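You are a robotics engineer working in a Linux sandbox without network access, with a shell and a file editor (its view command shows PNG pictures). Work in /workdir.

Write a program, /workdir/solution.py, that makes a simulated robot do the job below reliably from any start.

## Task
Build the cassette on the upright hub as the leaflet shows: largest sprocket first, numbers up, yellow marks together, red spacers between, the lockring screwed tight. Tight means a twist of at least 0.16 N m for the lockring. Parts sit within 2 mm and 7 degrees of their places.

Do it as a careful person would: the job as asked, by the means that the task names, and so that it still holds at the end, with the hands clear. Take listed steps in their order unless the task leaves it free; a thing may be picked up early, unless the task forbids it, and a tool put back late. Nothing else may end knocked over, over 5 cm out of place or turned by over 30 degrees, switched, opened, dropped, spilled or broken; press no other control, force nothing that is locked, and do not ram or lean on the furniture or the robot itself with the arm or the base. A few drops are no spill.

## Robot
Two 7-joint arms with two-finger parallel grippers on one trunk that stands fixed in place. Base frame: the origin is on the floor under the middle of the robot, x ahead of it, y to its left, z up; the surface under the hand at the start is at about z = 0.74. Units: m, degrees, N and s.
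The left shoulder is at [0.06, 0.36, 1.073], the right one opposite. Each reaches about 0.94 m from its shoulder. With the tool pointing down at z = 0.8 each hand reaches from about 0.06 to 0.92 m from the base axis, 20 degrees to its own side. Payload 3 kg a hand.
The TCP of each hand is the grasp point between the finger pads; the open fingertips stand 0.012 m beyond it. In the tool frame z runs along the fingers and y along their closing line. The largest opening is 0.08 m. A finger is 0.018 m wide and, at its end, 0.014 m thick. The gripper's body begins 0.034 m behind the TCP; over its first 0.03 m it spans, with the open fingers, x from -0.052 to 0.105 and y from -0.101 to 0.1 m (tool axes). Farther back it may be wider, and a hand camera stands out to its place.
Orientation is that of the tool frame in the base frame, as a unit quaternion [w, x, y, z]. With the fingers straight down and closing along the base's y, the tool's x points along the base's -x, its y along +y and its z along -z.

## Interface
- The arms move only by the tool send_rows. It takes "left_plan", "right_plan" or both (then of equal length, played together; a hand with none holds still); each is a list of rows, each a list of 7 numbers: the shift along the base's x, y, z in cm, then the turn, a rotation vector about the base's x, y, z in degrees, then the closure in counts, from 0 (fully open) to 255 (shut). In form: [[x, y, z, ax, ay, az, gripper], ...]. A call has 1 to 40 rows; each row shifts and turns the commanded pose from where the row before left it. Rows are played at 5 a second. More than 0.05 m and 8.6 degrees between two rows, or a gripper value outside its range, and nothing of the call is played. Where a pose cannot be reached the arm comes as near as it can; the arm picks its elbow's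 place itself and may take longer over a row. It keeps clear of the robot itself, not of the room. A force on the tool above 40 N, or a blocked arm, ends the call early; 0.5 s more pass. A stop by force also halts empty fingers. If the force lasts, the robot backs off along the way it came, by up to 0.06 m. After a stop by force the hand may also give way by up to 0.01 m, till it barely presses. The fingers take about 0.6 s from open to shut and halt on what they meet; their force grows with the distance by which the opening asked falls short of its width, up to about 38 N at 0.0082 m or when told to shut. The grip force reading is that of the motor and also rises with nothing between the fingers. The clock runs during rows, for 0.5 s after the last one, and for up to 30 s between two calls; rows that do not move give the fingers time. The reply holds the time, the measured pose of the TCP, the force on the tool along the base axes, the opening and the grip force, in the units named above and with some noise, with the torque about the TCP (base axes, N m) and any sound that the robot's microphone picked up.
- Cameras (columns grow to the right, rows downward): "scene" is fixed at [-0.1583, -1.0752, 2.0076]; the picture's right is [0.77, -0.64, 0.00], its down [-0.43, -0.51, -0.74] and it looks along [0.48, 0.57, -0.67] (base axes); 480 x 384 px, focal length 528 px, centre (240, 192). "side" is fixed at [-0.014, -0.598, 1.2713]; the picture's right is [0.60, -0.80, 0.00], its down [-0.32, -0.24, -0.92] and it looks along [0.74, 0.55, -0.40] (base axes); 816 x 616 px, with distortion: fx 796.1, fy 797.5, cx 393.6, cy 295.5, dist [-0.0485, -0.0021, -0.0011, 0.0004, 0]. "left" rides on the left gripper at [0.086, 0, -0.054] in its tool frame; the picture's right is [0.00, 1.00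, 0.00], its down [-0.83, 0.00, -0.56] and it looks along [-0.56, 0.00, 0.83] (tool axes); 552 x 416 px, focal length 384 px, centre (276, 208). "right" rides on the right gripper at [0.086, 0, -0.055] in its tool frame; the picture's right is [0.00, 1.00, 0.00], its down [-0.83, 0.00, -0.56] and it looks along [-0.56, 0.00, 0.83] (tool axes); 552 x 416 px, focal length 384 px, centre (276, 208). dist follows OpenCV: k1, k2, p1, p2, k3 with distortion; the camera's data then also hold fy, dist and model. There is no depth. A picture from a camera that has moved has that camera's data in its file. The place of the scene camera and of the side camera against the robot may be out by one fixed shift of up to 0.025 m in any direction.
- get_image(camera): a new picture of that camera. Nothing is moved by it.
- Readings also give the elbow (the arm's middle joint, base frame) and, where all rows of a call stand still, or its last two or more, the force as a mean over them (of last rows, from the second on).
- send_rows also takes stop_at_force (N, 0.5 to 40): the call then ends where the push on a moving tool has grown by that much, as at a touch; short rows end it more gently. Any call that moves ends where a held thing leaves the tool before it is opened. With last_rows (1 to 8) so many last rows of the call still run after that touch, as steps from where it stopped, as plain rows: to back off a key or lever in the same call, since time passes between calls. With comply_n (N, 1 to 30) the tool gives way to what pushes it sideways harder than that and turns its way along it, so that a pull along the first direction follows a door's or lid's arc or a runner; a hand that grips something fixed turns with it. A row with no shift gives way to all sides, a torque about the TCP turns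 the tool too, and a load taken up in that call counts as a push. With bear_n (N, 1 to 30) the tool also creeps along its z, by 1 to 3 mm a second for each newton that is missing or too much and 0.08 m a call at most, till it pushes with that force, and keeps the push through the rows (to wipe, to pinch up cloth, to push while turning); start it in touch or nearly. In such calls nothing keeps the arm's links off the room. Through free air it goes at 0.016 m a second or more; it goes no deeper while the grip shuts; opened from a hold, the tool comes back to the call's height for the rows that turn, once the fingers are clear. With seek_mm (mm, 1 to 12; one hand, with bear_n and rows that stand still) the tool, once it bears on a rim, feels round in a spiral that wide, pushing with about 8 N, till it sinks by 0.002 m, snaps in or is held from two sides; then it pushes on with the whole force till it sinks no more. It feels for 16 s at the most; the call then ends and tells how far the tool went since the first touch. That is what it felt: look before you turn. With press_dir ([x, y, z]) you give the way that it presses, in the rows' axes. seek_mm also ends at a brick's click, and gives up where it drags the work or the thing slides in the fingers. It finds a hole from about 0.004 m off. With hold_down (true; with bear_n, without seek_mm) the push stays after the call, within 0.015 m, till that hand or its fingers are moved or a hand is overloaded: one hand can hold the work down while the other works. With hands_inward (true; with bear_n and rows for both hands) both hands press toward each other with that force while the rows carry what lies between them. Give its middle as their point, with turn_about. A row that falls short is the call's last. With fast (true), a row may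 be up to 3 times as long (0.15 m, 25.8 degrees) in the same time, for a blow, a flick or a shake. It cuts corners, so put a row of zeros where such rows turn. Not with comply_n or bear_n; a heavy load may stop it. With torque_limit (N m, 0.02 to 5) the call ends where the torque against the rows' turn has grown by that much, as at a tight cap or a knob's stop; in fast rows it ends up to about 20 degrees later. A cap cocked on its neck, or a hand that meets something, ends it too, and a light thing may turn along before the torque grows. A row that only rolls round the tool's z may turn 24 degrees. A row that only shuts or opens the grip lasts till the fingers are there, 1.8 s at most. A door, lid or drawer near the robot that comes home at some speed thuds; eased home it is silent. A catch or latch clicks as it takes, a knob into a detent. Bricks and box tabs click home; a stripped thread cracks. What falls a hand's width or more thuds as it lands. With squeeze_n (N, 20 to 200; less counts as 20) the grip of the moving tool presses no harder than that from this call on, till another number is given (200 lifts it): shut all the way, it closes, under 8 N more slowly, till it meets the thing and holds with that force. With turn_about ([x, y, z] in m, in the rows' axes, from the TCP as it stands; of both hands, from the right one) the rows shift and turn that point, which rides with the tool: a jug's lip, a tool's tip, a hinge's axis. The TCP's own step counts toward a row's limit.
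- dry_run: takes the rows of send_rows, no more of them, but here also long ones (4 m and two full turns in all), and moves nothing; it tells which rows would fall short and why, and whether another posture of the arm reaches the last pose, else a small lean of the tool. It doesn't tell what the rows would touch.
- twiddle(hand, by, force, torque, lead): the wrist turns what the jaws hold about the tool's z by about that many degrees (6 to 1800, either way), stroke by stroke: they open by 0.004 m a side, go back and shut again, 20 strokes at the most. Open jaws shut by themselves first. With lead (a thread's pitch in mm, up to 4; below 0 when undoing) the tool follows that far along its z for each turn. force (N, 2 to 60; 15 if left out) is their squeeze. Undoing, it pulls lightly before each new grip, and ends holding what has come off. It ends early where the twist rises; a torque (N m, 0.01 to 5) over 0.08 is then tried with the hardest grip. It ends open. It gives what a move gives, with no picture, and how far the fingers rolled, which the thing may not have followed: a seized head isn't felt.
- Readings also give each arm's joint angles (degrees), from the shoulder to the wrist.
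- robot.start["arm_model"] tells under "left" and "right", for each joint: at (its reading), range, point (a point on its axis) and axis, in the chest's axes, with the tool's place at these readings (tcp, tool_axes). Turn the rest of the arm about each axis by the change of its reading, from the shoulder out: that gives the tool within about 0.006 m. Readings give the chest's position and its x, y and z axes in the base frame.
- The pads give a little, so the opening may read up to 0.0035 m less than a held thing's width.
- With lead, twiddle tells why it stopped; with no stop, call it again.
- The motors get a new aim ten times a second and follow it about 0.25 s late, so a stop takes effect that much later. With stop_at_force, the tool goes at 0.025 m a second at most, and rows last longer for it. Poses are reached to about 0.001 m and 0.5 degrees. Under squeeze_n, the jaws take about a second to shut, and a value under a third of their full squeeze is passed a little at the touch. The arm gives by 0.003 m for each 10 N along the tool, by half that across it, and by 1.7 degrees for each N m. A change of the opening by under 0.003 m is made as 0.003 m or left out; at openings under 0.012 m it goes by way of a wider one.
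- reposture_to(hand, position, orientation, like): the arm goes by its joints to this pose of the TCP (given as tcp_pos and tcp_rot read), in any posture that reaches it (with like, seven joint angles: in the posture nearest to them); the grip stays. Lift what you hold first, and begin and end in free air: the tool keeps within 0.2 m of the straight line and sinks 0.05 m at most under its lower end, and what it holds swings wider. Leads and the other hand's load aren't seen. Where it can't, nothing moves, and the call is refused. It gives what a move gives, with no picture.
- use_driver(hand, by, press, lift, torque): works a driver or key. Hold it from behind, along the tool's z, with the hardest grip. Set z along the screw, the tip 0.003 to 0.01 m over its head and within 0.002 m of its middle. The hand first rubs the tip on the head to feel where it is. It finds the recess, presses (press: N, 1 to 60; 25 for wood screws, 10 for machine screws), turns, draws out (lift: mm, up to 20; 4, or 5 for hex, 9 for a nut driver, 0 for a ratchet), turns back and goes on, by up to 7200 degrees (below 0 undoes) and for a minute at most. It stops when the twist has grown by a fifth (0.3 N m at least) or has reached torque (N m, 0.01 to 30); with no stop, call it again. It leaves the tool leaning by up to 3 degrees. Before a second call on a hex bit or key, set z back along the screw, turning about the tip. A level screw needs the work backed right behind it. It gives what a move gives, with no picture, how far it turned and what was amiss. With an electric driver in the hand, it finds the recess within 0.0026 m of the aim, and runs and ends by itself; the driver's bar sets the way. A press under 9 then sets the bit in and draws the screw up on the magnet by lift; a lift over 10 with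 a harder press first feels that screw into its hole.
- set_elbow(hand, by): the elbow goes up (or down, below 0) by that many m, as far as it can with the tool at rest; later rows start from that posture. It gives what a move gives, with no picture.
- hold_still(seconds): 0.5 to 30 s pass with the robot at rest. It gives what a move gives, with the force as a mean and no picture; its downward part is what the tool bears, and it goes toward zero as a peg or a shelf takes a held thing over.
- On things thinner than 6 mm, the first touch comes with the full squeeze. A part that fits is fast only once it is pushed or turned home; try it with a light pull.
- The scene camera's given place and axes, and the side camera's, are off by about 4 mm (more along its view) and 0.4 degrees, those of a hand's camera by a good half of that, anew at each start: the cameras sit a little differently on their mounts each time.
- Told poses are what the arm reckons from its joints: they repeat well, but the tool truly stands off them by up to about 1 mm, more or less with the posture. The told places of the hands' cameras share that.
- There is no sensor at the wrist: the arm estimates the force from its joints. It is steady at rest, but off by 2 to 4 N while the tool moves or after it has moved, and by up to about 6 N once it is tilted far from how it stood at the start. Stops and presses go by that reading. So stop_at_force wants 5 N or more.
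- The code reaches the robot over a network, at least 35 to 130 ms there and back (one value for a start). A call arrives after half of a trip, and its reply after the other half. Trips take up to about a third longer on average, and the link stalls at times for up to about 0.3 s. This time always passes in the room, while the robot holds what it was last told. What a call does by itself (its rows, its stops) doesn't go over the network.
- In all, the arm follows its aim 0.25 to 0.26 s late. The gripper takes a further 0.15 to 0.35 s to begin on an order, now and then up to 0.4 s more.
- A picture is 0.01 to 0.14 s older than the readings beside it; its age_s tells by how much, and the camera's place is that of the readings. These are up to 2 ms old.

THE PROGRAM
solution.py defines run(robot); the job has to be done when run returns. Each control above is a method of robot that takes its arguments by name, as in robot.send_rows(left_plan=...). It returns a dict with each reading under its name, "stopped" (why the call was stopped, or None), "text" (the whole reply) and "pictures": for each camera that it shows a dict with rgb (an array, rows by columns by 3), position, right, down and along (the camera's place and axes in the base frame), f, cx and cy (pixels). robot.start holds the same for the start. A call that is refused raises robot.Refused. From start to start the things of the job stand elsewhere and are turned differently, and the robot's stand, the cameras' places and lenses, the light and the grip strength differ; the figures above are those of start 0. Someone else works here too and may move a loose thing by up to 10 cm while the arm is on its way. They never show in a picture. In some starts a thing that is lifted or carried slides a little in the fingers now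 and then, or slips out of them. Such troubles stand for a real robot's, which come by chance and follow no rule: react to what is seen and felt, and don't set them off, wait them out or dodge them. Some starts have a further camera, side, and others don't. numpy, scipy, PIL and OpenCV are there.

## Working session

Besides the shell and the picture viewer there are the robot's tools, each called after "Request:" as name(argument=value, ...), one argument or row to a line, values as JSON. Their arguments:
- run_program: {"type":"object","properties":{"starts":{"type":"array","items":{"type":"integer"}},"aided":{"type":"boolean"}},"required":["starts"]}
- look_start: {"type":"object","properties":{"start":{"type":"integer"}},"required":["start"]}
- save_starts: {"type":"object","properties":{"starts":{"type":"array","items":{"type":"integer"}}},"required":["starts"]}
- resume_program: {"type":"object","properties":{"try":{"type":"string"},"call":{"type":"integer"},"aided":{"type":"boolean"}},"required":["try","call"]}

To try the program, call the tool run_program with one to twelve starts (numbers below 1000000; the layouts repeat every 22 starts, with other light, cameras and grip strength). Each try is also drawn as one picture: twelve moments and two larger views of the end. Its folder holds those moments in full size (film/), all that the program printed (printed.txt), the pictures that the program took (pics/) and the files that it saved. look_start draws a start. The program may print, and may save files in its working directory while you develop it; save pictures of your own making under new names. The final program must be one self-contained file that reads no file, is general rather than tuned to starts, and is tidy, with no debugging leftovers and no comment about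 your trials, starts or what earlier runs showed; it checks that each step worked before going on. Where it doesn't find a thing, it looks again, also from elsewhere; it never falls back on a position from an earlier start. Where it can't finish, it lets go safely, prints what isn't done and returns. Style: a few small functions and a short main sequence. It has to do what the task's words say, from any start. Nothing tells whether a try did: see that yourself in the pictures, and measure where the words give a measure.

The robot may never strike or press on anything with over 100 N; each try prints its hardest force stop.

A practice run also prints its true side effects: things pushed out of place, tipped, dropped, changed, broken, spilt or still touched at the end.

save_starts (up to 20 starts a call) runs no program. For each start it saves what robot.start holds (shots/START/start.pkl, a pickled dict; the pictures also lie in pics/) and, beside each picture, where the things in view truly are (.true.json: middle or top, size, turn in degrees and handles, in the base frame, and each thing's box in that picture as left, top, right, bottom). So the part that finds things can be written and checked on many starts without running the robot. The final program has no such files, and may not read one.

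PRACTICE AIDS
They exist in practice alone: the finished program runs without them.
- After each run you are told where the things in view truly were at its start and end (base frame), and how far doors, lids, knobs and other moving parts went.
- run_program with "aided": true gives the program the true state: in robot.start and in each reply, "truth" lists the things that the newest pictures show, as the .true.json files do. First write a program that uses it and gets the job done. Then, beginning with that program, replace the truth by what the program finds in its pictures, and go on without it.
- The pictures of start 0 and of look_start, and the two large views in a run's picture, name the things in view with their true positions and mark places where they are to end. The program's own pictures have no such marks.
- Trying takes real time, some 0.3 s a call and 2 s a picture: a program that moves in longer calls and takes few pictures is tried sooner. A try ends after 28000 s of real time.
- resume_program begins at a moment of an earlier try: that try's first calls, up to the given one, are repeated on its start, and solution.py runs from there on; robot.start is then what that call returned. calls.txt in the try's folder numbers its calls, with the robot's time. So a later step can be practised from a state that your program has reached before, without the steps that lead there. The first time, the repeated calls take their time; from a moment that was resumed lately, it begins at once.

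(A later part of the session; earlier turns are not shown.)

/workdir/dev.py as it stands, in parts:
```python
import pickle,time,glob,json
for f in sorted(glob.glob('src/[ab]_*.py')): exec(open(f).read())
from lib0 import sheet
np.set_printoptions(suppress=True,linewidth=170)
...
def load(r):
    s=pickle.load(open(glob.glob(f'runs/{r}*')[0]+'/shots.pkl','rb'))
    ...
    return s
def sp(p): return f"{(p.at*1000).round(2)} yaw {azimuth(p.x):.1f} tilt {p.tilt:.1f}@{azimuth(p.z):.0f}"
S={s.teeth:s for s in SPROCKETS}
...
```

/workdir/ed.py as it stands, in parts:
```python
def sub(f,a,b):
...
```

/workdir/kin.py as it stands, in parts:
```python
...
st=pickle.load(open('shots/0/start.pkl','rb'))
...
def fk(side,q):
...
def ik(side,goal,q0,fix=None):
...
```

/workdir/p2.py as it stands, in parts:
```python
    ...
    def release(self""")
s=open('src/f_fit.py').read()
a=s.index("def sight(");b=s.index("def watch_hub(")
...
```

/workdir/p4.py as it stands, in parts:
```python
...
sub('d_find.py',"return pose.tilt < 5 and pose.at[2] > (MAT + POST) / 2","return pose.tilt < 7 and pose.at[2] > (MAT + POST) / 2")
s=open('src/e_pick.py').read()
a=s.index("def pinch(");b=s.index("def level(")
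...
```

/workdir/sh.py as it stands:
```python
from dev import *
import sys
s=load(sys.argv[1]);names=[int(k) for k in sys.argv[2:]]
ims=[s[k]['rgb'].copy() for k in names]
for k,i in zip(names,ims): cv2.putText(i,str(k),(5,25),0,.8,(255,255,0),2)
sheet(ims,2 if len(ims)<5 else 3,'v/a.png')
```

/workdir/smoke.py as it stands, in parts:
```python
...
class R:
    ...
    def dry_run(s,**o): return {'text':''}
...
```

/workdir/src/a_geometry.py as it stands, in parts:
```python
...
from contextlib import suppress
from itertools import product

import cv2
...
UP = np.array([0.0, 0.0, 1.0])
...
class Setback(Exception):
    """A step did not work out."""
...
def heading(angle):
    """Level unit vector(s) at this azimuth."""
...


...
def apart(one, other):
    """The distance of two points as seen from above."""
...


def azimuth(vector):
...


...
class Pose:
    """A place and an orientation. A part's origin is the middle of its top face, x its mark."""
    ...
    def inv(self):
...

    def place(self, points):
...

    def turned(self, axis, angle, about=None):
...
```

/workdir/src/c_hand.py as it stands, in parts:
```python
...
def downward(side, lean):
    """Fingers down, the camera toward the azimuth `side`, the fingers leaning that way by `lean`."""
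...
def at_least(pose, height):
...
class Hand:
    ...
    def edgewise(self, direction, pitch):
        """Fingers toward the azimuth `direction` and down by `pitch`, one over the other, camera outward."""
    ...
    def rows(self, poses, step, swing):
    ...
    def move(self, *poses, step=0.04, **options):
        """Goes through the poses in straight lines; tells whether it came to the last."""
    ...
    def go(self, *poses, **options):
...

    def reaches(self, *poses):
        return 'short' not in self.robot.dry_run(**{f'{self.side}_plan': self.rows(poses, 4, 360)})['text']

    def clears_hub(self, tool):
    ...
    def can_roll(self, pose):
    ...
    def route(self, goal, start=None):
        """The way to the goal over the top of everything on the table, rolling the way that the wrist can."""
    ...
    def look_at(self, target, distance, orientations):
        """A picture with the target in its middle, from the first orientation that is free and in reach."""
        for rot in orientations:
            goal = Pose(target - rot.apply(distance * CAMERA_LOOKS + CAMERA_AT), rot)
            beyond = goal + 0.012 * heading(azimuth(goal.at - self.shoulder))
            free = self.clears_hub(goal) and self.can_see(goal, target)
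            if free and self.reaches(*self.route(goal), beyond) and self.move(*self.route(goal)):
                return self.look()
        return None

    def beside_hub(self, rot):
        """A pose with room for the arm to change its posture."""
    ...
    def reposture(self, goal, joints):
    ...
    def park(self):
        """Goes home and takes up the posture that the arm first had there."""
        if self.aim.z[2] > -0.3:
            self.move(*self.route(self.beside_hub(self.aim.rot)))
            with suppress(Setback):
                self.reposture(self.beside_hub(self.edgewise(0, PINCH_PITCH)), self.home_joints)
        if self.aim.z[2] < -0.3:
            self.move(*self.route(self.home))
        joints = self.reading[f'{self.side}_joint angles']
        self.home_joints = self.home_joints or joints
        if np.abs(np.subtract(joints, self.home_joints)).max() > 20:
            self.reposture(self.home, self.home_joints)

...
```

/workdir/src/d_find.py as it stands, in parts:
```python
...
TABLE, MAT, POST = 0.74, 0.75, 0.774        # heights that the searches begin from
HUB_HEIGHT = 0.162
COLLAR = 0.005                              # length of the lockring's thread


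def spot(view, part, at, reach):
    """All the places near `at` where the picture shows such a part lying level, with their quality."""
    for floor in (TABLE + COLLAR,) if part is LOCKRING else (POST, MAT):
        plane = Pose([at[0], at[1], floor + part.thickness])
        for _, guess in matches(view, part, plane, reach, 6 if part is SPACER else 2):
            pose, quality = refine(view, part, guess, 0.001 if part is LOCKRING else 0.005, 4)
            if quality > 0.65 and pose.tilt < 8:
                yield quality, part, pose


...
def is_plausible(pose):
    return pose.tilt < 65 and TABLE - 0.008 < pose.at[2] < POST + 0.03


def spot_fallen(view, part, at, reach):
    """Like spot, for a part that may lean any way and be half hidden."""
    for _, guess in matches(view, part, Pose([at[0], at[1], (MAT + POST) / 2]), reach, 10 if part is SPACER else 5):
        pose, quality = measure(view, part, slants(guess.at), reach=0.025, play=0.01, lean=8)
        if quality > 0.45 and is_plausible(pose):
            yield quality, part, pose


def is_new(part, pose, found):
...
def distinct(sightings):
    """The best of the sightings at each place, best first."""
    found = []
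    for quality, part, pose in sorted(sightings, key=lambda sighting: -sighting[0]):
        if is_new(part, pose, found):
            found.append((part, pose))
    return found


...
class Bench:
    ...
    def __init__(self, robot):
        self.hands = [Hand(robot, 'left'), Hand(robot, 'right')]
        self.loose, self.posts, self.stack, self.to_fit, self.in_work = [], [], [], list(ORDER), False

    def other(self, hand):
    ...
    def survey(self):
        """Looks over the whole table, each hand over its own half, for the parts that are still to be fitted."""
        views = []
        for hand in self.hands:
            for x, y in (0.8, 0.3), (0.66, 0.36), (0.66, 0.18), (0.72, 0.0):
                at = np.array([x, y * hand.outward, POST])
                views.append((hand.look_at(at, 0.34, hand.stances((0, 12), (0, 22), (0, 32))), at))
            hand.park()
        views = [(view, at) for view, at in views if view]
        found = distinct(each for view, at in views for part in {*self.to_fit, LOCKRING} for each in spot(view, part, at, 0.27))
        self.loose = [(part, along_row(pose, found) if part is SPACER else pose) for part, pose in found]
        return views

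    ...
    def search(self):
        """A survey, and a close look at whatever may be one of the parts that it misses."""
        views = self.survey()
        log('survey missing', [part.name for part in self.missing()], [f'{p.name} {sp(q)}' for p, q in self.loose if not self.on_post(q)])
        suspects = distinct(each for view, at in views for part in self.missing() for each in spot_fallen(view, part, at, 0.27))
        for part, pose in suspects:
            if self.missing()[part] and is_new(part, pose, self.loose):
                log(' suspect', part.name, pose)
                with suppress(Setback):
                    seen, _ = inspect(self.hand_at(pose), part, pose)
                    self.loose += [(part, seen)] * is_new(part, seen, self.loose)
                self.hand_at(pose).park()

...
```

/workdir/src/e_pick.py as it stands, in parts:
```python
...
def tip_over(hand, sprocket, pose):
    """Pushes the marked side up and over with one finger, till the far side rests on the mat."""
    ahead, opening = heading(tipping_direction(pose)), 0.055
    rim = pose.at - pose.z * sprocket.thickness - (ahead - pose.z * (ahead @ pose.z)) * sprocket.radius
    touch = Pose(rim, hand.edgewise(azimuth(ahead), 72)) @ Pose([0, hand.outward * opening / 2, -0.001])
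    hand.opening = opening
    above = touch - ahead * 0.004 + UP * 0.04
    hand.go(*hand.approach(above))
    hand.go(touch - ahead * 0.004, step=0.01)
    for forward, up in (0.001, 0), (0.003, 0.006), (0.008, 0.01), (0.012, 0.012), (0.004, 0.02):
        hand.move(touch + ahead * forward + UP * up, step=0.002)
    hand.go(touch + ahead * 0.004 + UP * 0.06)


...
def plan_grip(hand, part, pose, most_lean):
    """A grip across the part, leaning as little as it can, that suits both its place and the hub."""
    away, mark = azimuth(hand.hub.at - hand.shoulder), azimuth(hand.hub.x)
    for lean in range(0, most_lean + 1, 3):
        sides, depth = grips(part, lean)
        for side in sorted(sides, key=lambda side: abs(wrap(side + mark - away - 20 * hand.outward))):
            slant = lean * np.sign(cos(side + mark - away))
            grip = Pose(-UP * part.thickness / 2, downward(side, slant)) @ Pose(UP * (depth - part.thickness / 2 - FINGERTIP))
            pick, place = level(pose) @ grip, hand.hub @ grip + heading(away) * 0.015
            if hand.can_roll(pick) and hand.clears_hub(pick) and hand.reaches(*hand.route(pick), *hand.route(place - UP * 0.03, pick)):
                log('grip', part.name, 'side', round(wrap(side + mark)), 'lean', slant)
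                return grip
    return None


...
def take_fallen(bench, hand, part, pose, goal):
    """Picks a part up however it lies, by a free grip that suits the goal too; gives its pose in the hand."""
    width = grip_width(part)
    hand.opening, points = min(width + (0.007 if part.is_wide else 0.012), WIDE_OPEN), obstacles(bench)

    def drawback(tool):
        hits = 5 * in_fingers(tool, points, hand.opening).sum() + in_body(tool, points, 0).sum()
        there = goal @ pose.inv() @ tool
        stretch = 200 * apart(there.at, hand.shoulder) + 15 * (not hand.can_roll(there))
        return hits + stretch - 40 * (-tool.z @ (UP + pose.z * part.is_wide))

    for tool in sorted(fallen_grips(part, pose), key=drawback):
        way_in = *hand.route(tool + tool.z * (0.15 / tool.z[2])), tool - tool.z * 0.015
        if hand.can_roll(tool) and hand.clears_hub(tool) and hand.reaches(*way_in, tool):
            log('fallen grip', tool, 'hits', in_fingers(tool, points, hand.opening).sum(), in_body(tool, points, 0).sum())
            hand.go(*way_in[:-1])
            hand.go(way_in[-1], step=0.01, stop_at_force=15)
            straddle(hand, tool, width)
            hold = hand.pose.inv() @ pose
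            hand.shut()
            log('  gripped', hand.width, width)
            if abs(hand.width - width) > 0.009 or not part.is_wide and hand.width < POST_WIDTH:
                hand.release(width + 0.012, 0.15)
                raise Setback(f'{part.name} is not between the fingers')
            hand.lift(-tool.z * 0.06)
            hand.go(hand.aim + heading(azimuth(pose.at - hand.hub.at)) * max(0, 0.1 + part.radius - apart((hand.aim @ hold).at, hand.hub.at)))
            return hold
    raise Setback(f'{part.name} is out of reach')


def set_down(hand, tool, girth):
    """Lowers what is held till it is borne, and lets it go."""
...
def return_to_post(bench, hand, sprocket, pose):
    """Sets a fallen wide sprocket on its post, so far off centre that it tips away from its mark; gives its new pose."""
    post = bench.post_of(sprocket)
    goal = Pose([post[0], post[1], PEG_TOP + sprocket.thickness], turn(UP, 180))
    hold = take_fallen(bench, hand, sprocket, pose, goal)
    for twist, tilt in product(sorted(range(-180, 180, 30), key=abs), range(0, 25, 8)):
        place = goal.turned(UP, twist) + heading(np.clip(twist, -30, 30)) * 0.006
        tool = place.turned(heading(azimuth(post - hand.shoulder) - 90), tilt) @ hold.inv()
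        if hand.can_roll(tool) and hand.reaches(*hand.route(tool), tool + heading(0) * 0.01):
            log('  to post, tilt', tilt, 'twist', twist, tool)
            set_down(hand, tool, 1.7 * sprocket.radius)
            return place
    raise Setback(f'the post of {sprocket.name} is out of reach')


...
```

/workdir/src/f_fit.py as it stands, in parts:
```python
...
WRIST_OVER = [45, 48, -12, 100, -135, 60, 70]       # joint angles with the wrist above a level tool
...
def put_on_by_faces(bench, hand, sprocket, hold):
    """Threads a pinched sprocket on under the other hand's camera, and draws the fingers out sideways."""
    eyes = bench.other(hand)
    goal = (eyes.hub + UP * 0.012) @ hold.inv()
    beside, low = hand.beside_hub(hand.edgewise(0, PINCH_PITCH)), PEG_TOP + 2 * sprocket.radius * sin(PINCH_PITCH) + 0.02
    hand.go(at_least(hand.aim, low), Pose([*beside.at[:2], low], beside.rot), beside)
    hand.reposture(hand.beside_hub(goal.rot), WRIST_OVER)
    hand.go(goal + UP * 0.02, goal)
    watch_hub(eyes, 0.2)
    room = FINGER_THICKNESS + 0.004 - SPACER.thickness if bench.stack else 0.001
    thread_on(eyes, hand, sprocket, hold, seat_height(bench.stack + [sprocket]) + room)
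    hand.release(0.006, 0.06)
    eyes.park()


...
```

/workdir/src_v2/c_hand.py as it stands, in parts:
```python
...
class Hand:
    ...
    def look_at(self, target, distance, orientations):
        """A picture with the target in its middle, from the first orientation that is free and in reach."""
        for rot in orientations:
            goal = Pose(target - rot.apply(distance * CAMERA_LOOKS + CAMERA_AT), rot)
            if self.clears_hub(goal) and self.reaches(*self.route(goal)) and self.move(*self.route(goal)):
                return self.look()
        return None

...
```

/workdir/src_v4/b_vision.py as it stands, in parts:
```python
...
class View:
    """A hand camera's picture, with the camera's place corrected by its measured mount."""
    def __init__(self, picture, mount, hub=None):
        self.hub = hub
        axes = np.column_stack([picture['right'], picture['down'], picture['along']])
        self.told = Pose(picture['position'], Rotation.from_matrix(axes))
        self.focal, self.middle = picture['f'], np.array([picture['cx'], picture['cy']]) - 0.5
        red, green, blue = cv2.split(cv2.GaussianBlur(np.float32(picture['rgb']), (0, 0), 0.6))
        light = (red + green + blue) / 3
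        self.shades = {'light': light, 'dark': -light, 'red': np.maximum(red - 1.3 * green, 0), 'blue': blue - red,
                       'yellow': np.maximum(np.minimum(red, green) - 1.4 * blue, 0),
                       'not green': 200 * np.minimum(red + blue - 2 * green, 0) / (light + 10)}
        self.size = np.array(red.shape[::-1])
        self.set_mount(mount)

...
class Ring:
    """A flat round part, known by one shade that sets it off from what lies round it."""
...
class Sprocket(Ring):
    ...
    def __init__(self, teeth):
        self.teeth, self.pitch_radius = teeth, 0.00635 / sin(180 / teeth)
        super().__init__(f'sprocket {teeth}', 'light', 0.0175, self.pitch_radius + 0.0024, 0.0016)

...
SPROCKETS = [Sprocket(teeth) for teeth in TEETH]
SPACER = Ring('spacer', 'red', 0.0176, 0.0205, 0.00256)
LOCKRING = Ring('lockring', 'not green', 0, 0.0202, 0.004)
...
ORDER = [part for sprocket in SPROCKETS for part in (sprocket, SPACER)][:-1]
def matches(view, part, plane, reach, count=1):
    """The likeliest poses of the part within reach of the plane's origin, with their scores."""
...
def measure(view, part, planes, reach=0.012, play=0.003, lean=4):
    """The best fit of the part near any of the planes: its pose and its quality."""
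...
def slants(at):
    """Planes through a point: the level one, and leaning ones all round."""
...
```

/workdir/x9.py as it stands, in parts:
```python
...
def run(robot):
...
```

View /workdir/v/a.png

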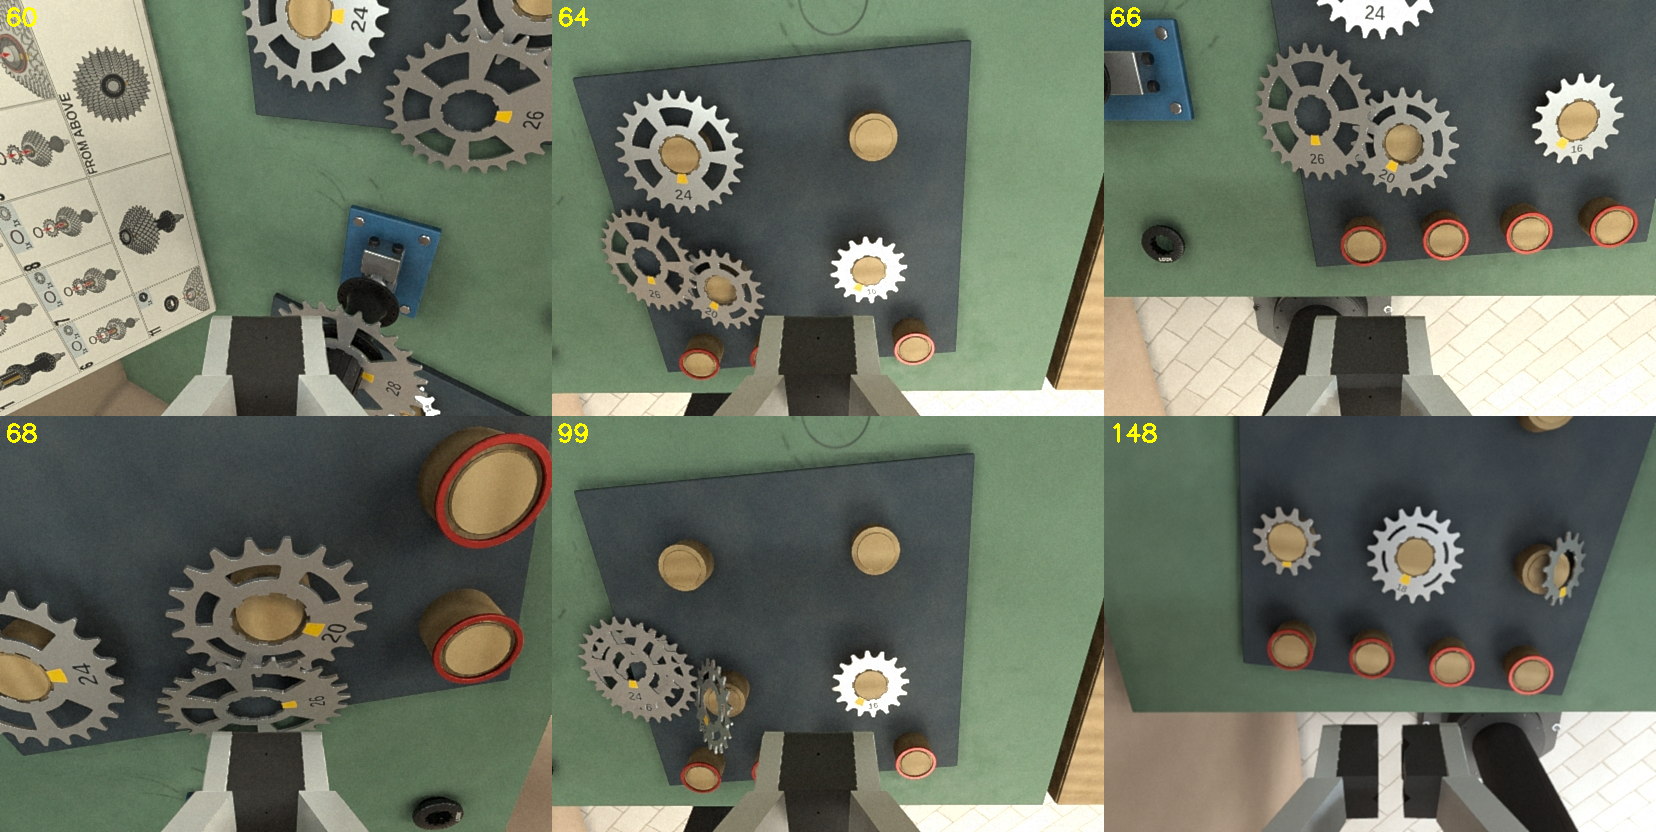

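View /workdir/runs/040_start5/film.png

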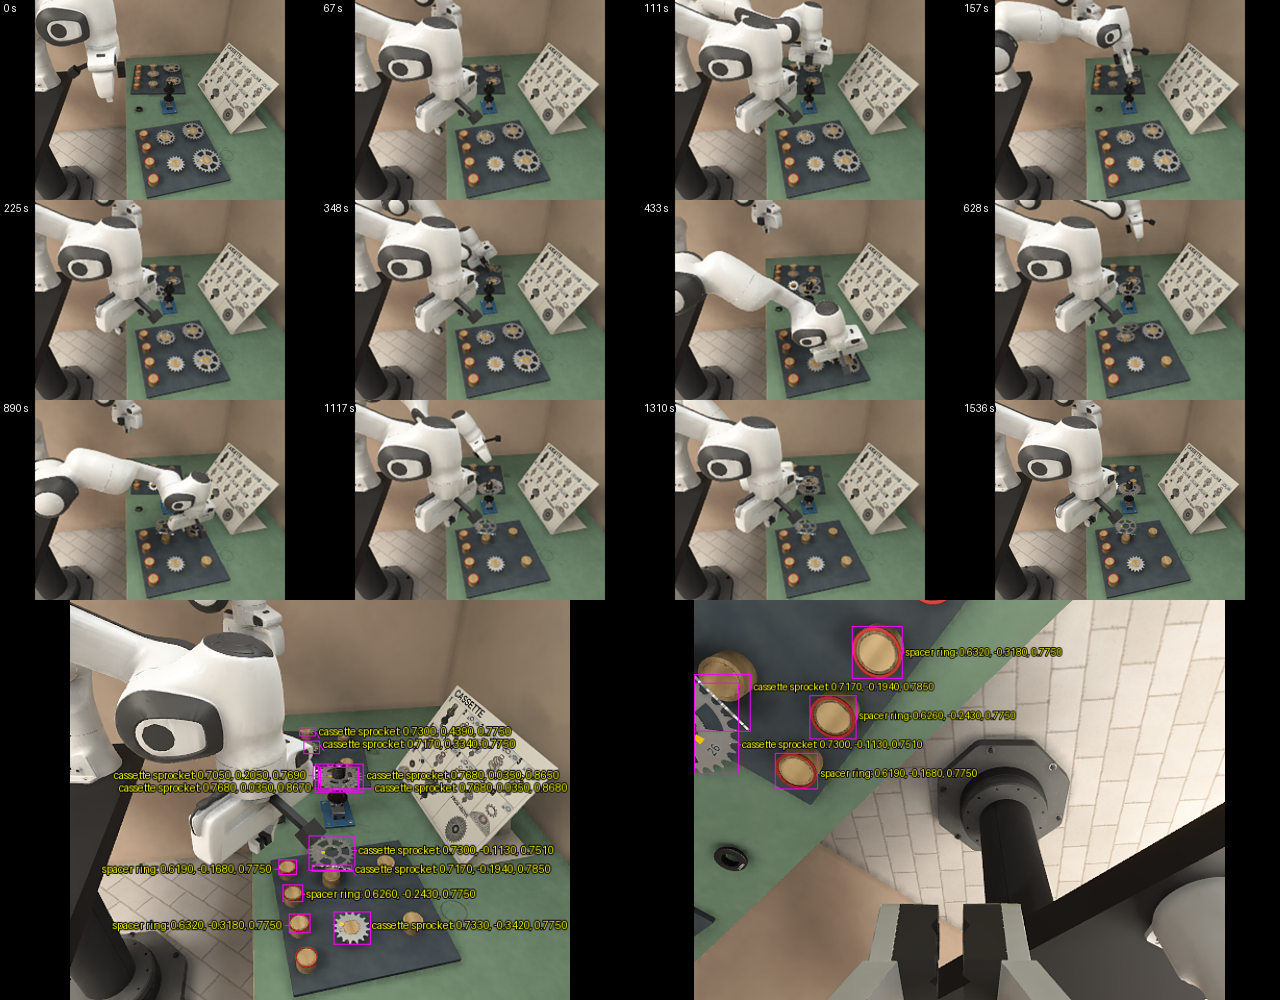

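```bash
cd /workdir && cat > /tmp/e.py <<'EOF'
from ed import sub
sub('src/b_vision.py',"""                       'not green':""","""                       'steel': light - 2 * np.maximum(green - (red + blue) / 2 - 0.08 * light, 0),
                       'not green':""")
sub('src/b_vision.py',"super().__init__(f'sprocket {teeth}', 'light',","super().__init__(f'sprocket {teeth}', 'steel',")
EOF
python /tmp/e.py; cat > t14.py <<'EOF'
from dev import *
log=lambda *a:None
exec(open('src/c_hand.py').read());exec(open('src/d_find.py').read())
s=load('040_start5')
def up(p): return p and Pose(p[0],Rotation.from_quat(p[1]))
for k in (64,65,66,68):
    p=s[k];v=View(p,p['mount'],up(p['hub']))
    for shade in ('light','steel'):
        S[26].shade=shade
        print(k,shade,[(round(q,2),sp(x)) for q,_,x in spot(v,S[26],[.72,-.15],.27)],[(round(q,2),sp(x)) for q,_,x in spot_fallen(v,S[26],[.72,-.15],.27)])
p=s[66];v=View(p,p['mount']);cv2.imwrite('v/a.png',np.hstack([v.shades['light'],v.shades['steel']]).clip(0,255))
EOF
python t14.py
cat > t15.py <<'EOF'
from kin import *
WO=[45,48,-12,100,-135,60,70]
for h in (L,Rt):
  q0=np.array(st[h.side+'_joint angles'])
  for g in (Pose([.58,.3*h.outward,1.1],downward(0,0)),h.home): q0,e=ik(h.side,g,q0)
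  for x,y in((.758,.17),(.85,.44),(.87,.32),(.82,.11),(.72,.11),(.86,.2),(.72,.26)):
    y*=h.outward
    a=Pose([x-.03,y,.97],h.edgewise(0,62));b=Pose([x-.055,y,.97],h.edgewise(0,0))
    qa,ea=ik(h.side,a,q0);qb,eb=ik(h.side,b,np.array(WO,float))
    P=[fk(h.side,qa+(qb-qa)*t) for t in np.linspace(0,1,21)]
    T=np.array([p[0].at for p in P]);C=np.array([p[0].place([0,0,.055]) for p in P]);F=np.array([p[0].place([0,0,.11]) for p in P])
    B=np.array([p[0].place([[xx,yy,-.05] for xx in(-.052,.105) for yy in (-.1,.1)]) for p in P]).reshape(-1,3);E=np.array([p[1][3] for p in P])
    print(h.side,x,y,round(ea,1),round(eb,1),qa.round(),qb.round(),'centre',C.min(0).round(2),C.max(0).round(2),'foot z',F[:,2].min().round(2),'body y',np.abs(B[:,1]).max().round(2),'z',B[:,2].min().round(2),'elbow y',np.abs(E[:,1]).max().round(2))
EOF
python t15.py
```

```text
64 light [] []
64 steel [] []
65 light [] []
65 steel [] []
66 light [] []
66 steel [] []
68 light [] []
68 steel [] []
left 0.758 0.17 26.9 0.0 [ 19.  39.   1.  77. 164. -33. 119.] [  40.   23.  -19.  125. -153.   57.   83.] centre [0.73 0.08 0.87] [0.88 0.23 1.03] foot z 0.83 body y 0.37 z 0.81 elbow y 0.27
left 0.85 0.44 50.2 39.4 [-15.  48.  17.  63. 164. -33.  93.] [  47.   52.  -55.  111. -164.   53.  119.] centre [0.81 0.37 0.8 ] [0.95 0.53 0.96] foot z 0.76 body y 0.64 z 0.74 elbow y 0.41
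left 0.87 0.32 56.3 8.3 [ -1.  50.  10.  59. 164. -33. 103.] [  54.   52.  -55.  106. -164.   44.  119.] centre [0.84 0.23 0.84] [0.97 0.41 1.  ] foot z 0.81 body y 0.53 z 0.77 elbow y 0.35
left 0.82 0.11 52.8 0.0 [ 21.  49.   1.  62. 164. -33. 119.] [  51.   36.  -30.  107. -145.   47.   83.] centre [0.79 0.   0.89] [0.92 0.18 1.05] foot z 0.86 body y 0.32 z 0.81 elbow y 0.25
left 0.72 0.11 392.2 0.0 [  31.   99. -164.   86.   11.  179.  119.] [  50.   22.  -21.  128. -144.   59.   79.] centre [0.26 0.11 0.97] [0.77 0.7  1.41] foot z 0.97 body y 0.78 z 0.87 elbow y 0.25
left 0.86 0.2 64.9 0.0 [ 164.  -52. -135.   69.  134.  -33.  119.] [  26.   34.  -13.  105. -159.   49.   83.] centre [0.74 0.1  0.92] [0.91 0.4  1.61] foot z 0.87 body y 0.55 z 0.87 elbow y 0.45
left 0.72 0.26 29.5 0.0 [ 164.  -32. -146.   92.  149.  -33.  119.] [  38.   16.  -25.  138. -164.   62.   89.] centre [0.71 0.18 0.92] [0.84 0.34 1.26] foot z 0.87 body y 0.5 z 0.87 elbow y 0.42
right 0.758 -0.17 40.4 0.0 [-146.  -39.  164.   79.  164.  -33.  119.] [  40.   23.  -19.  125. -153.   57.   83.] centre [ 0.74 -0.22  0.92] [ 0.82 -0.07  1.44] foot z 0.88 body y 0.33 z 0.87 elbow y 0.34
right 0.85 -0.44 79.4 39.4 [-164.  -44.  162.   74.  164.  -27.  113.] [  47.   52.  -55.  111. -164.   53.  119.] centre [ 0.78 -0.54  0.9 ] [ 0.86 -0.37  1.57] foot z 0.88 body y 0.58 z 0.77 elbow y 0.41
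right 0.87 -0.32 67.3 8.3 [-160.  -51.  164.   61.  164.  -33.  118.] [  54.   52.  -55.  106. -164.   44.  119.] centre [ 0.71 -0.4   0.92] [ 0.89 -0.24  1.7 ] foot z 0.88 body y 0.48 z 0.8 elbow y 0.39
right 0.82 -0.11 69.5 0.0 [-145.  -48.  164.   64.  164.  -33.  119.] [  51.   36.  -30.  107. -145.   47.   83.] centre [ 0.68 -0.15  0.92] [ 0.84 -0.03  1.65] foot z 0.88 body y 0.27 z 0.86 elbow y 0.34
right 0.72 -0.11 119.5 0.0 [-164.  -99.  -28.   39. -164.  112.  -59.] [  50.   22.  -21.  128. -144.   59.   79.] centre [-0.3  -0.82  0.95] [0.82 0.38 1.88] foot z 0.9 body y 0.87 z 0.87 elbow y 0.39
right 0.86 -0.2 72.9 0.0 [-152.  -51.  164.   61.  164.  -33.  119.] [  26.   34.  -13.  105. -159.   49.   83.] centre [ 0.71 -0.27  0.92] [ 0.87 -0.08  1.65] foot z 0.88 body y 0.36 z 0.87 elbow y 0.36
right 0.72 -0.26 32.2 0.0 [-151.  -29.  164.   94.  164.  -28.  119.] [  39.   16.  -25.  138. -164.   61.   89.] centre [ 0.7  -0.33  0.92] [ 0.8  -0.18  1.28] foot z 0.88 body y 0.42 z 0.86 elbow y 0.34[ WARN:0@60.929] global loadsave.cpp:1063 imwrite_ Unsupported depth image for selected encoder is fallbacked to CV_8U.
```

View /workdir/v/a.png

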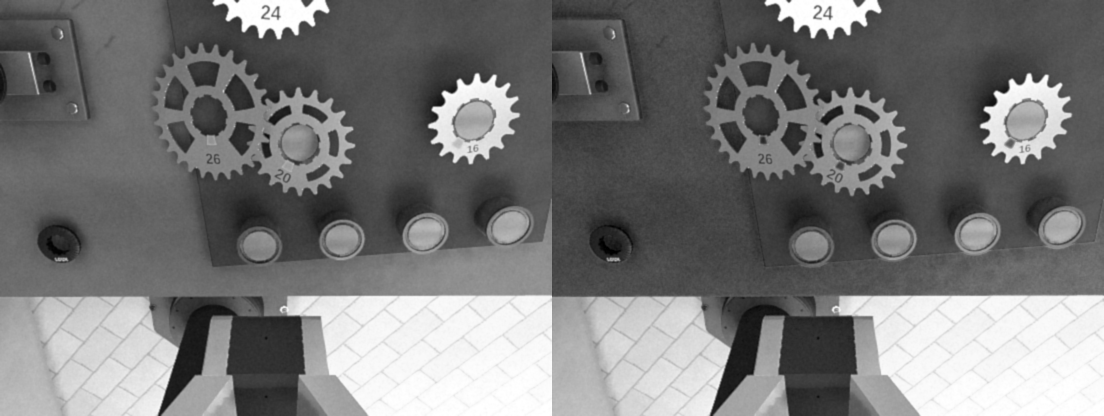

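```bash
cd /workdir && grep -A7 "^\[50\]\|^\[60\]\|^\[70\]" runs/040_start6/log.txt | cut -c1-170; grep -A7 "^\[139\]" runs/040_start5/log.txt | cut -c1-170; python sh.py 040_start6 50 60 70 154
```

```text
[50]inspect sprocket 28 [760.39 125.26 752.61] yaw -158.9 tilt 0.2@-30 0.9526 [84.27]
fallen grip [725.21 115.7  760.31] yaw 105.2 tilt 180.0@0 hits 0 0
  miss [ 0.09 -0.1   1.89]
  gripped 0.0422 0.0453
   left t=334.7 [725.2 115.9 819. ] F[-0.2, 0.3, 0.2] w0.0326   stopped in row 15 (left hand): the held thing left the tool
SETBACK stopped in row 15 (left hand): the held thing left the tool; the commanded pose is now the measured one
[51][52][53][54][55][56][57][58]survey missing ['sprocket 22', 'sprocket 14'] ['sprocket 28 [764.74  99.88 751.91] yaw -163.6 tilt 1.4@-96', 'lockring [648.68  65.1  748.
[59]SEAT sprocket 28 [-2.72 -1.26 55.09] yaw 4.4 tilt 19.8 -31 0.1
--
[60]inspect sprocket 28 [763.2   99.55 752.27] yaw -163.6 tilt 1.2@-96 1.0 [68.89]
fallen grip [726.79 102.03 760.31] yaw 83.7 tilt 172.0@-96 hits 0 5
  miss [-0.19 -0.43  0.59]
  gripped 0.0435 0.0453
   left t=423.6 [727.2 103.5 774.4] F[-0.2, 0.9, 0.8] w0.0337   stopped in row 3 (left hand): the held thing left the tool
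SETBACK stopped in row 3 (left hand): the held thing left the tool; the commanded pose is now the measured one
[61][62][63][64][65][66][67][68]survey missing ['sprocket 22', 'sprocket 14'] ['sprocket 28 [768.32 105.3  750.72] yaw -162.4 tilt 7.8@-89', 'lockring [647.86  64.69 748.
[69]SEAT sprocket 28 [-0.05  5.46 26.54] yaw 5.1 tilt 33.6 117 0.08
--
[70]inspect sprocket 28 [767.46 104.78 750.45] yaw -162.4 tilt 7.6@-87 1.0 [96.77]
fallen grip [732.55 115.55 758.49] yaw 70.6 tilt 172.0@-109 hits 0 5
   left t=507.3 [733.5 115.6 763.7] F[2.2, -0.8, 2.3] w0.0527   stopped in row 5 (left hand): FORCE
  miss [0.95 0.05 5.21]
   left t=509.2 [733.5 115.7 765.7] F[-0.2, -0.7, 4.6] w0.0071   stopped in row 1 (left hand): the held thing left the tool
  gripped 0.0 0.0453
GAVE UP sprocket 28 sprocket 28 is not between the fingers
===== sprocket 26 [ 868.44 -378.    775.4 ] yaw 172.2 tilt 0.2@-100
[139]inspect sprocket 22 [623.53  96.73 742.8 ] yaw 130.6 tilt 0.3@-2 1.0 [128.73]
fallen grip [612.77 125.17 750.5 ] yaw -159.3 tilt 180.0@0 hits 0 0
   MISS left [-0.07 -0.17  2.1 ] 0.0152 [612.7 125.  752.6]
  miss [-0.07 -0.17  2.1 ]
   left t=1260.2 [613.3 124.6 752.4] F[-0.4, 0.4, 0.3] w0.0323   stopped in row 1 (left hand): the force on the tool passed its limit at 40 N (the readings are from after
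  gripped 0.0311 0.0332
  to post, tilt 0 twist 0 [808.13 248.92 791.34] yaw -109.8 tilt 179.7@48
   MISS left [ 0.77 -0.22  2.96] 0.232 [808.9 248.7 788.3]
```

View /workdir/v/a.png

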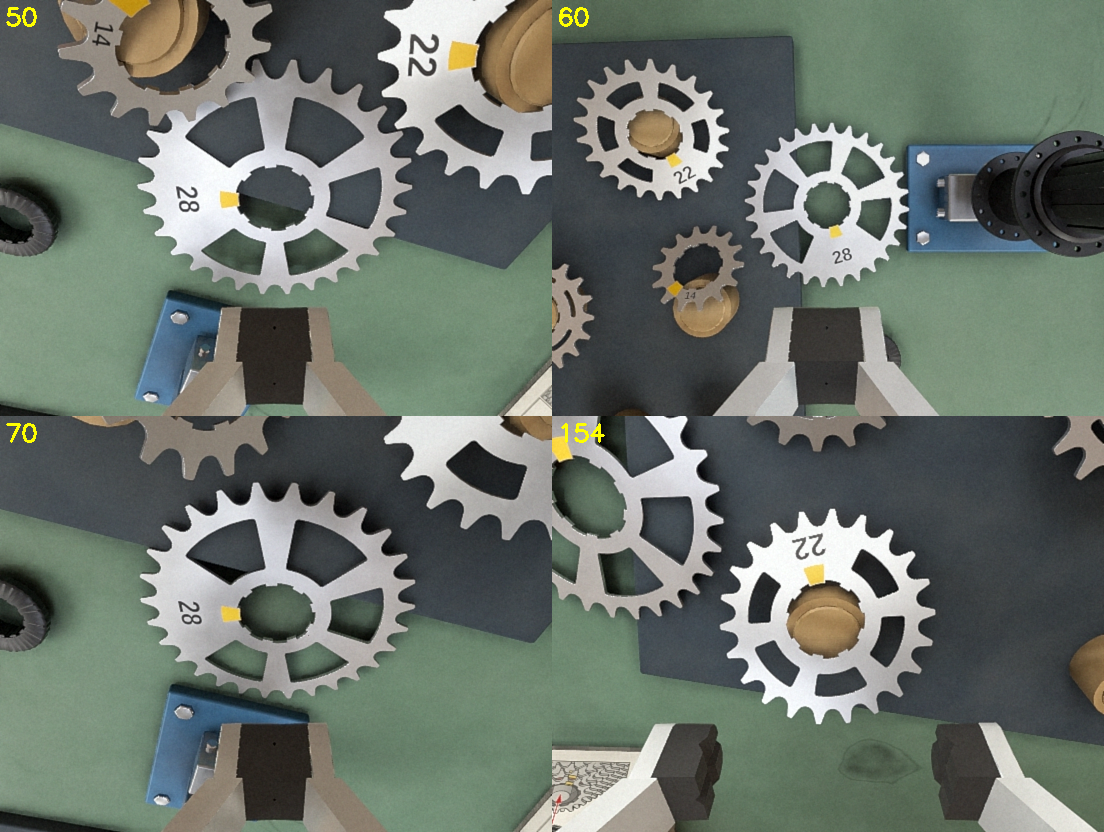

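```bash
cd /workdir && cat > /tmp/e.py <<'EOF'
from ed import sub
sub('src/c_hand.py','''    def reaches(self, *poses):
        return 'short' not in self.robot.dry_run(**{f'{self.side}_plan': self.rows(poses, 4, 360)})['text']
''','''    def reaches(self, first, *others):
        """Whether the arm can go through these poses with a little length to spare."""
        poses = [first] + [pose + 0.012 * heading(azimuth(pose.at - self.shoulder)) for pose in others]
        return 'short' not in self.robot.dry_run(**{f'{self.side}_plan': self.rows(poses, 4, 360)})['text']

    def lean_out(self, pose, about):
        """The pose, leant about a point by as little as brings it within reach, or None."""
        tools = (pose.turned(heading(azimuth(about - self.shoulder) - 90), lean, about) for lean in range(0, 25, 8))
        return next((tool for tool in tools if self.can_roll(tool) and self.reaches(*self.route(tool))), None)
''')
sub('src/c_hand.py','''            beyond = goal + 0.012 * heading(azimuth(goal.at - self.shoulder))
''','')
sub('src/c_hand.py','self.reaches(*self.route(goal), beyond)','self.reaches(*self.route(goal))')
sub('src/e_pick.py','''hand.hub @ grip + heading(away) * 0.015''','''hand.hub @ grip''')
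sub('src/e_pick.py','''    touch = Pose(rim, hand.edgewise(azimuth(ahead), 72)) @ Pose([0, hand.outward * opening / 2, -0.001])
''','''    touch = hand.lean_out(Pose(rim, hand.edgewise(azimuth(ahead), 72)) @ Pose([0, hand.outward * opening / 2, -0.001]), rim)
    if not touch:
        raise Setback(f'{sprocket.name} is out of reach')
''')
s=open('src/e_pick.py').read()
a=s.index('    for twist, tilt in product(');b=s.index('            set_down(hand, tool, 1.7')
s=s[:a]+'''    for twist in sorted(range(-180, 180, 30), key=abs):
        place = goal.turned(UP, twist) + heading(np.clip(twist, -30, 30)) * 0.006
        tool = hand.lean_out(place @ hold.inv(), place.at)
        if tool:
            log('  to post, twist', twist, tool)
'''+s[b:]
open('src/e_pick.py','w').write(s)
sub('src/a_geometry.py','from itertools import product\n','')
sub('src/f_fit.py','hand.reposture(hand.beside_hub(goal.rot), WRIST_OVER)','hand.reposture(hand.beside_hub(hand.edgewise(0, 0)), WRIST_OVER)')
sub('src/f_fit.py','''    hand.go(at_least(hand.aim, low), Pose([*beside.at[:2], low], beside.rot), beside)
''','''    hand.go(at_least(hand.aim, low), Pose([*beside.at[:2], low], beside.rot), beside, step=0.02)
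''')
sub('src/c_hand.py','''            self.move(*self.route(self.beside_hub(self.aim.rot)))
''','''            self.move(*self.route(self.beside_hub(self.edgewise(0, 0))))
''')
sub('src/e_pick.py','''        return hits + stretch - 40''','''        tried = 20 * sum((tool.inv() @ other).rot.magnitude() < 0.5 and apart(tool.at, other.at) < 0.03 for other in bench.tried)
        return hits + stretch + tried - 40''')
sub('src/e_pick.py','''            hand.go(*way_in[:-1])
''','''            bench.tried.append(tool)
            hand.go(*way_in[:-1])
''')
sub('src/d_find.py','''        self.loose, self.posts, self.stack, self.to_fit, self.in_work = [], [], [], list(ORDER), False
''','''        self.loose, self.posts, self.stack, self.to_fit = [], [], [], list(ORDER)
        self.in_work, self.tried = False, []
''')
sub('src/d_find.py','''def spot_fallen(view, part, at, reach):
    """Like spot, for a part that may lean any way and be half hidden."""
    for _, guess in matches(view, part, Pose([at[0], at[1], (MAT + POST) / 2]), reach, 10 if part is SPACER else 5):
        pose, quality = measure(view, part, slants(guess.at), reach=0.025, play=0.01, lean=8)
        if quality > 0.45 and is_plausible(pose):
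            yield quality, part, pose
''','''def spot_fallen(view, part, at, known):
    """Like spot, for a part that may lean any way and be half hidden, away from the known ones."""
    blob = Ring(part.name, part.shade, 0, 0.85 * part.radius, 0) if part in SPROCKETS else part
    for _, guess in matches(view, blob, Pose([at[0], at[1], (MAT + POST) / 2]), SURVEY_REACH, 16):
        if is_new(part, guess, known) and is_plausible(guess):
            pose, quality = measure(view, part, slants(guess.at), reach=0.03, play=0.01, lean=8)
            if quality > 0.45 and is_plausible(pose):
                yield quality, part, pose
''')
sub('src/d_find.py','''    return pose.tilt < 65 and TABLE - 0.008 < pose.at[2] < POST + 0.03''','''    return pose.tilt < 65 and TABLE - 0.008 < pose.at[2] < POST + 0.03 and 0.53 < pose.at[0] < 0.98''')
sub('src/d_find.py','def spot(view, part, at, reach):','def spot(view, part, at):')
sub('src/d_find.py','matches(view, part, plane, reach, 6 if','matches(view, part, plane, SURVEY_REACH, 6 if')
sub('src/d_find.py','spot(view, part, at, 0.27)','spot(view, part, at)')
sub('src/d_find.py','spot_fallen(view, part, at, 0.27)','spot_fallen(view, part, at, self.loose)')
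sub('src/d_find.py','HUB_HEIGHT = 0.162\n','HUB_HEIGHT = 0.162\nSURVEY_REACH = 0.27\n')
sub('src/d_find.py','''    """The best of the sightings at each place, best first."""''','''    """The best of the sightings at each place, best first, with only one sprocket of a size."""''')
sub('src/d_find.py','''        if is_new(part, pose, found):
            found.append''','''        if is_new(part, pose, found) and (part is SPACER or part not in dict(found)):
            found.append''')
EOF
python /tmp/e.py; cat > t14.py <<'EOF'
from dev import *
import sys
log=lambda *a:None
exec(open('src/c_hand.py').read());exec(open('src/d_find.py').read())
def up(p): return p and Pose(p[0],Rotation.from_quat(p[1]))
def test(run,k0,parts):
    s=load(run);views=[];t=time.time()
    for k in range(k0,k0+8):
        p=s[k];v=View(p,p['mount'],up(p['hub']));views.append((v,v.at+v.axes[:,2]*.34))
    sight=[e for v,at in views for part in parts+[SPACER,LOCKRING] for e in spot(v,part,at)]
    found=distinct(sight)
    print(run,k0,'found',[(p.name[-2:],round(max(q for q,_,x in sight if x is o),2)) for p,o in found if p is not SPACER],sum(p is SPACER for p,_ in found))
    miss=[p for p in parts if p not in dict(found)]
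    sight=[e for v,at in views for part in miss for e in spot_fallen(v,part,at,found)]
    for p,o in distinct(sight): print('   ',p.name,sp(o),[round(q,2) for q,k,x in sight if k is p and apart(x.at,o.at)<.02],[round(q,2) for q,k,x in sight if k is p and apart(x.at,o.at)>.02])
    print('    missing',[p.name for p in miss],round(time.time()-t))
if __name__=='__main__':
  test('040_start5',59,SPROCKETS[1:]) if sys.argv[1]=='0' else test('040_start6',37,SPROCKETS)
  test('040_start5',145,SPROCKETS[1:2]+SPROCKETS[4:]) if sys.argv[1]=='0' else test('040_start6',110,SPROCKETS[2:])
  test('037_start2',93,SPROCKETS[1:]) if sys.argv[1]=='0' else test('040_start6',73,SPROCKETS[1:])
EOF
(python t14.py 0 > /tmp/o0 2>&1 & python t14.py 1 > /tmp/o1 2>&1; wait); cat /tmp/o0 /tmp/o1
```

```text
Still running in the background as job /tmp/bash_jobs.1000/e76d301d1e33 (pid 7334).
```

```bash
cd /workdir && cat /tmp/o0 /tmp/o1; cat > /tmp/p.py <<'EOF'
import sys;sys.path.insert(0,'/workdir')
from t14 import *
import cProfile
s=load('040_start5');p=s[66];v=View(p,p['mount'],up(p['hub']))
cProfile.run("print(measure(v,S[26],slants(np.array([.73,-.11,.76])),reach=.03,play=.01,lean=8)[1],len(slants(UP)))",sort='tottime')
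EOF
python /tmp/p.py | head -18
```

```text
040_start5 59 found [('ng', np.float64(1.0)), ('24', np.float64(1.0)), ('22', np.float64(1.0)), ('18', np.float64(1.0)), ('12', np.float64(1.0)), ('16', np.float64(1.0))] 8
    sprocket 14 [706.84 208.42 773.69] yaw -174.8 tilt 37.8@-80 [np.float64(0.94), np.float64(0.97), np.float64(0.99)] [np.float64(0.5), np.float64(0.47), np.float64(0.59), np.float64(0.45), np.float64(0.7), np.float64(0.46), np.float64(0.5), np.float64(0.47)]
    sprocket 20 [ 714.11 -203.64  780.63] yaw 156.3 tilt 15.0@92 [np.float64(0.9), np.float64(0.9), np.float64(0.86), np.float64(0.88)] [np.float64(0.77), np.float64(0.53)]
    missing ['sprocket 26', 'sprocket 20', 'sprocket 14'] 236
040_start5 145 found [('ng', np.float64(1.0)), ('18', np.float64(1.0)), ('12', np.float64(1.0)), ('16', np.float64(1.0)), ('26', np.float64(1.0))] 8
    sprocket 14 [706.22 205.33 772.28] yaw -175.8 tilt 36.3@-87 [np.float64(0.99), np.float64(0.99), np.float64(0.98), np.float64(1.0)] [np.float64(0.48), np.float64(0.47), np.float64(0.5), np.float64(0.66), np.float64(0.47), np.float64(0.66), np.float64(0.7)]
    sprocket 20 [540.23 283.75 756.74] yaw 10.0 tilt 41.1@-180 [np.float64(0.78)] [np.float64(0.73)]
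    missing ['sprocket 20', 'sprocket 14'] 153
037_start2 93 found [('18', np.float64(1.0)), ('14', np.float64(1.0)), ('12', np.float64(1.0)), ('ng', np.float64(1.0)), ('20', np.float64(1.0))] 7
    sprocket 24 [ 836.76 -201.71  774.61] yaw 177.0 tilt 25.5@164 [np.float64(0.73), np.float64(1.0), np.float64(0.73)] [np.float64(0.52), np.float64(0.48)]
    sprocket 26 [ 721.74 -292.69  769.69] yaw -7.5 tilt 18.2@69 [np.float64(0.77), np.float64(0.97), np.float64(0.92)] [np.float64(0.52), np.float64(0.53), np.float64(0.51), np.float64(0.51)]
    sprocket 16 [534.81 -42.51 770.76] yaw -6.9 tilt 43.5@-132 [np.float64(0.95)] [np.float64(0.75), np.float64(0.69), np.float64(0.72), np.float64(0.52), np.float64(0.65), np.float64(0.6), np.float64(0.55), np.float64(0.48), np.float64(0.56), np.float64(0.47), np.float64(0.59), np.float64(0.81), np.float64(0.81), np.float64(0.81), np.float64(0.5), np.float64(0.65), np.float64(0.48)]
    sprocket 22 [892.01 183.91 773.1 ] yaw -115.8 tilt 25.0@83 [np.float64(0.75), np.float64(0.75)] [np.float64(0.68), np.float64(0.64)]
    missing ['sprocket 26', 'sprocket 24', 'sprocket 22', 'sprocket 16'] 403
040_start6 37 found [('12', np.float64(1.0)), ('18', np.float64(1.0)), ('26', np.float64(1.0)), ('24', np.float64(1.0)), ('20', np.float64(1.0)), ('16', np.float64(1.0)), ('ng', np.float64(1.0)), ('28', np.float64(0.96))] 8
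    sprocket 22 [810.14 215.21 775.16] yaw -151.6 tilt 28.2@-155 [np.float64(1.0), np.float64(0.99), np.float64(0.99), np.float64(1.0), np.float64(1.0), np.float64(0.47)] [np.float64(0.46)]
    sprocket 14 [711.44 178.07 774.44] yaw 137.3 tilt 35.5@-29 [np.float64(0.97)] [np.float64(0.46), np.float64(0.58), np.float64(0.49), np.float64(0.5), np.float64(0.5), np.float64(0.51), np.float64(0.47), np.float64(0.46), np.float64(0.52)]
    missing ['sprocket 22', 'sprocket 14'] 163
040_start6 110 found [('18', np.float64(1.0)), ('24', np.float64(1.0)), ('16', np.float64(1.0)), ('ng', np.float64(1.0)), ('12', np.float64(0.99))] 8
    sprocket 22 [810.99 215.65 775.08] yaw -151.2 tilt 28.7@-156 [np.float64(1.0), np.float64(1.0), np.float64(1.0), np.float64(0.84)] [np.float64(0.64), np.float64(0.47), np.float64(0.54)]
    sprocket 20 [ 736.   -216.2   773.58] yaw 142.6 tilt 30.3@130 [np.float64(0.99), np.float64(0.99), np.float64(0.99), np.float64(1.0), np.float64(1.0)] [np.float64(0.58), np.float64(0.72), np.float64(0.67), np.float64(0.64), np.float64(0.47), np.float64(0.73)]
    sprocket 14 [723.04 190.09 770.15] yaw 138.3 tilt 32.4@9 [np.float64(0.92), np.float64(0.96)] [np.float64(0.52), np.float64(0.49), np.float64(0.62), np.float64(0.45), np.float64(0.45), np.float64(0.48), np.float64(0.56), np.float64(0.56), np.float64(0.51), np.float64(0.53)]
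    missing ['sprocket 22', 'sprocket 20', 'sprocket 14'] 216
040_start6 73 found [('18', np.float64(1.0)), ('24', np.float64(1.0)), ('ng', np.float64(1.0)), ('12', np.float64(1.0)), ('16', np.float64(1.0))] 8
    sprocket 22 [810.95 215.75 774.94] yaw -151.2 tilt 28.8@-155 [np.float64(1.0), np.float64(1.0), np.float64(1.0), np.float64(0.84)] [np.float64(0.45), np.float64(0.46), np.float64(0.47), np.float64(0.48), np.float64(0.45)]
    sprocket 26 [ 744.17 -182.01  769.53] yaw -170.6 tilt 19.1@115 [np.float64(0.96), np.float64(0.99)] [np.float64(0.66), np.float64(0.62)]
    sprocket 14 [723.01 190.29 770.35] yaw 138.4 tilt 32.2@9 [np.float64(0.95), np.float64(0.96), np.float64(0.5)] [np.float64(0.53), np.float64(0.85), np.float64(0.51), np.float64(0.45), np.float64(0.51), np.float64(0.59), np.float64(0.51), np.float64(0.46), np.float64(0.55), np.float64(0.6), np.float64(0.49), np.float64(0.59)]
    sprocket 20 [ 550.48 -598.59  769.46] yaw 0.5 tilt 44.0@-131 [np.float64(0.61)] [np.float64(0.47), np.float64(0.55), np.float64(0.68), np.float64(0.66), np.float64(0.66), np.float64(0.58), np.float64(0.45), np.float64(0.55), np.float64(0.56)]
    missing ['sprocket 26', 'sprocket 22', 'sprocket 20', 'sprocket 14'] 354
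0.9391025641025641 120
         48287 function calls (48284 primitive calls) in 1.442 seconds

   Ordered by: internal time

   ncalls  tottime  percall  cumtime  percall filename:lineno(function)
      240    0.615    0.003    0.615    0.003 {filter2D}
      456    0.192    0.000    0.192    0.000 <string>:24(project)
      675    0.176    0.000    0.176    0.000 {method 'reduce' of 'numpy.ufunc' objects}
      264    0.141    0.001    0.141    0.001 {built-in method scipy.ndimage._nd_image.geometric_transform}
      264    0.055    0.000    0.055    0.000 <string>:90(place)
      120    0.042    0.000    1.368    0.011 <string>:148(matches)
      288    0.026    0.000    0.148    0.001 _linalg.py:2623(norm)
      144    0.025    0.000    0.176    0.001 <string>:38(shows)
      478    0.013    0.000    0.014    0.000 shape_base.py:380(stack)
      120    0.012    0.000    0.636    0.005 <string>:123(response)
       24    0.011    0.000    0.039    0.002 <string>:163(find_edges)
      742    0.010    0.000    0.018    0.000 <string>:73(__init__)
```

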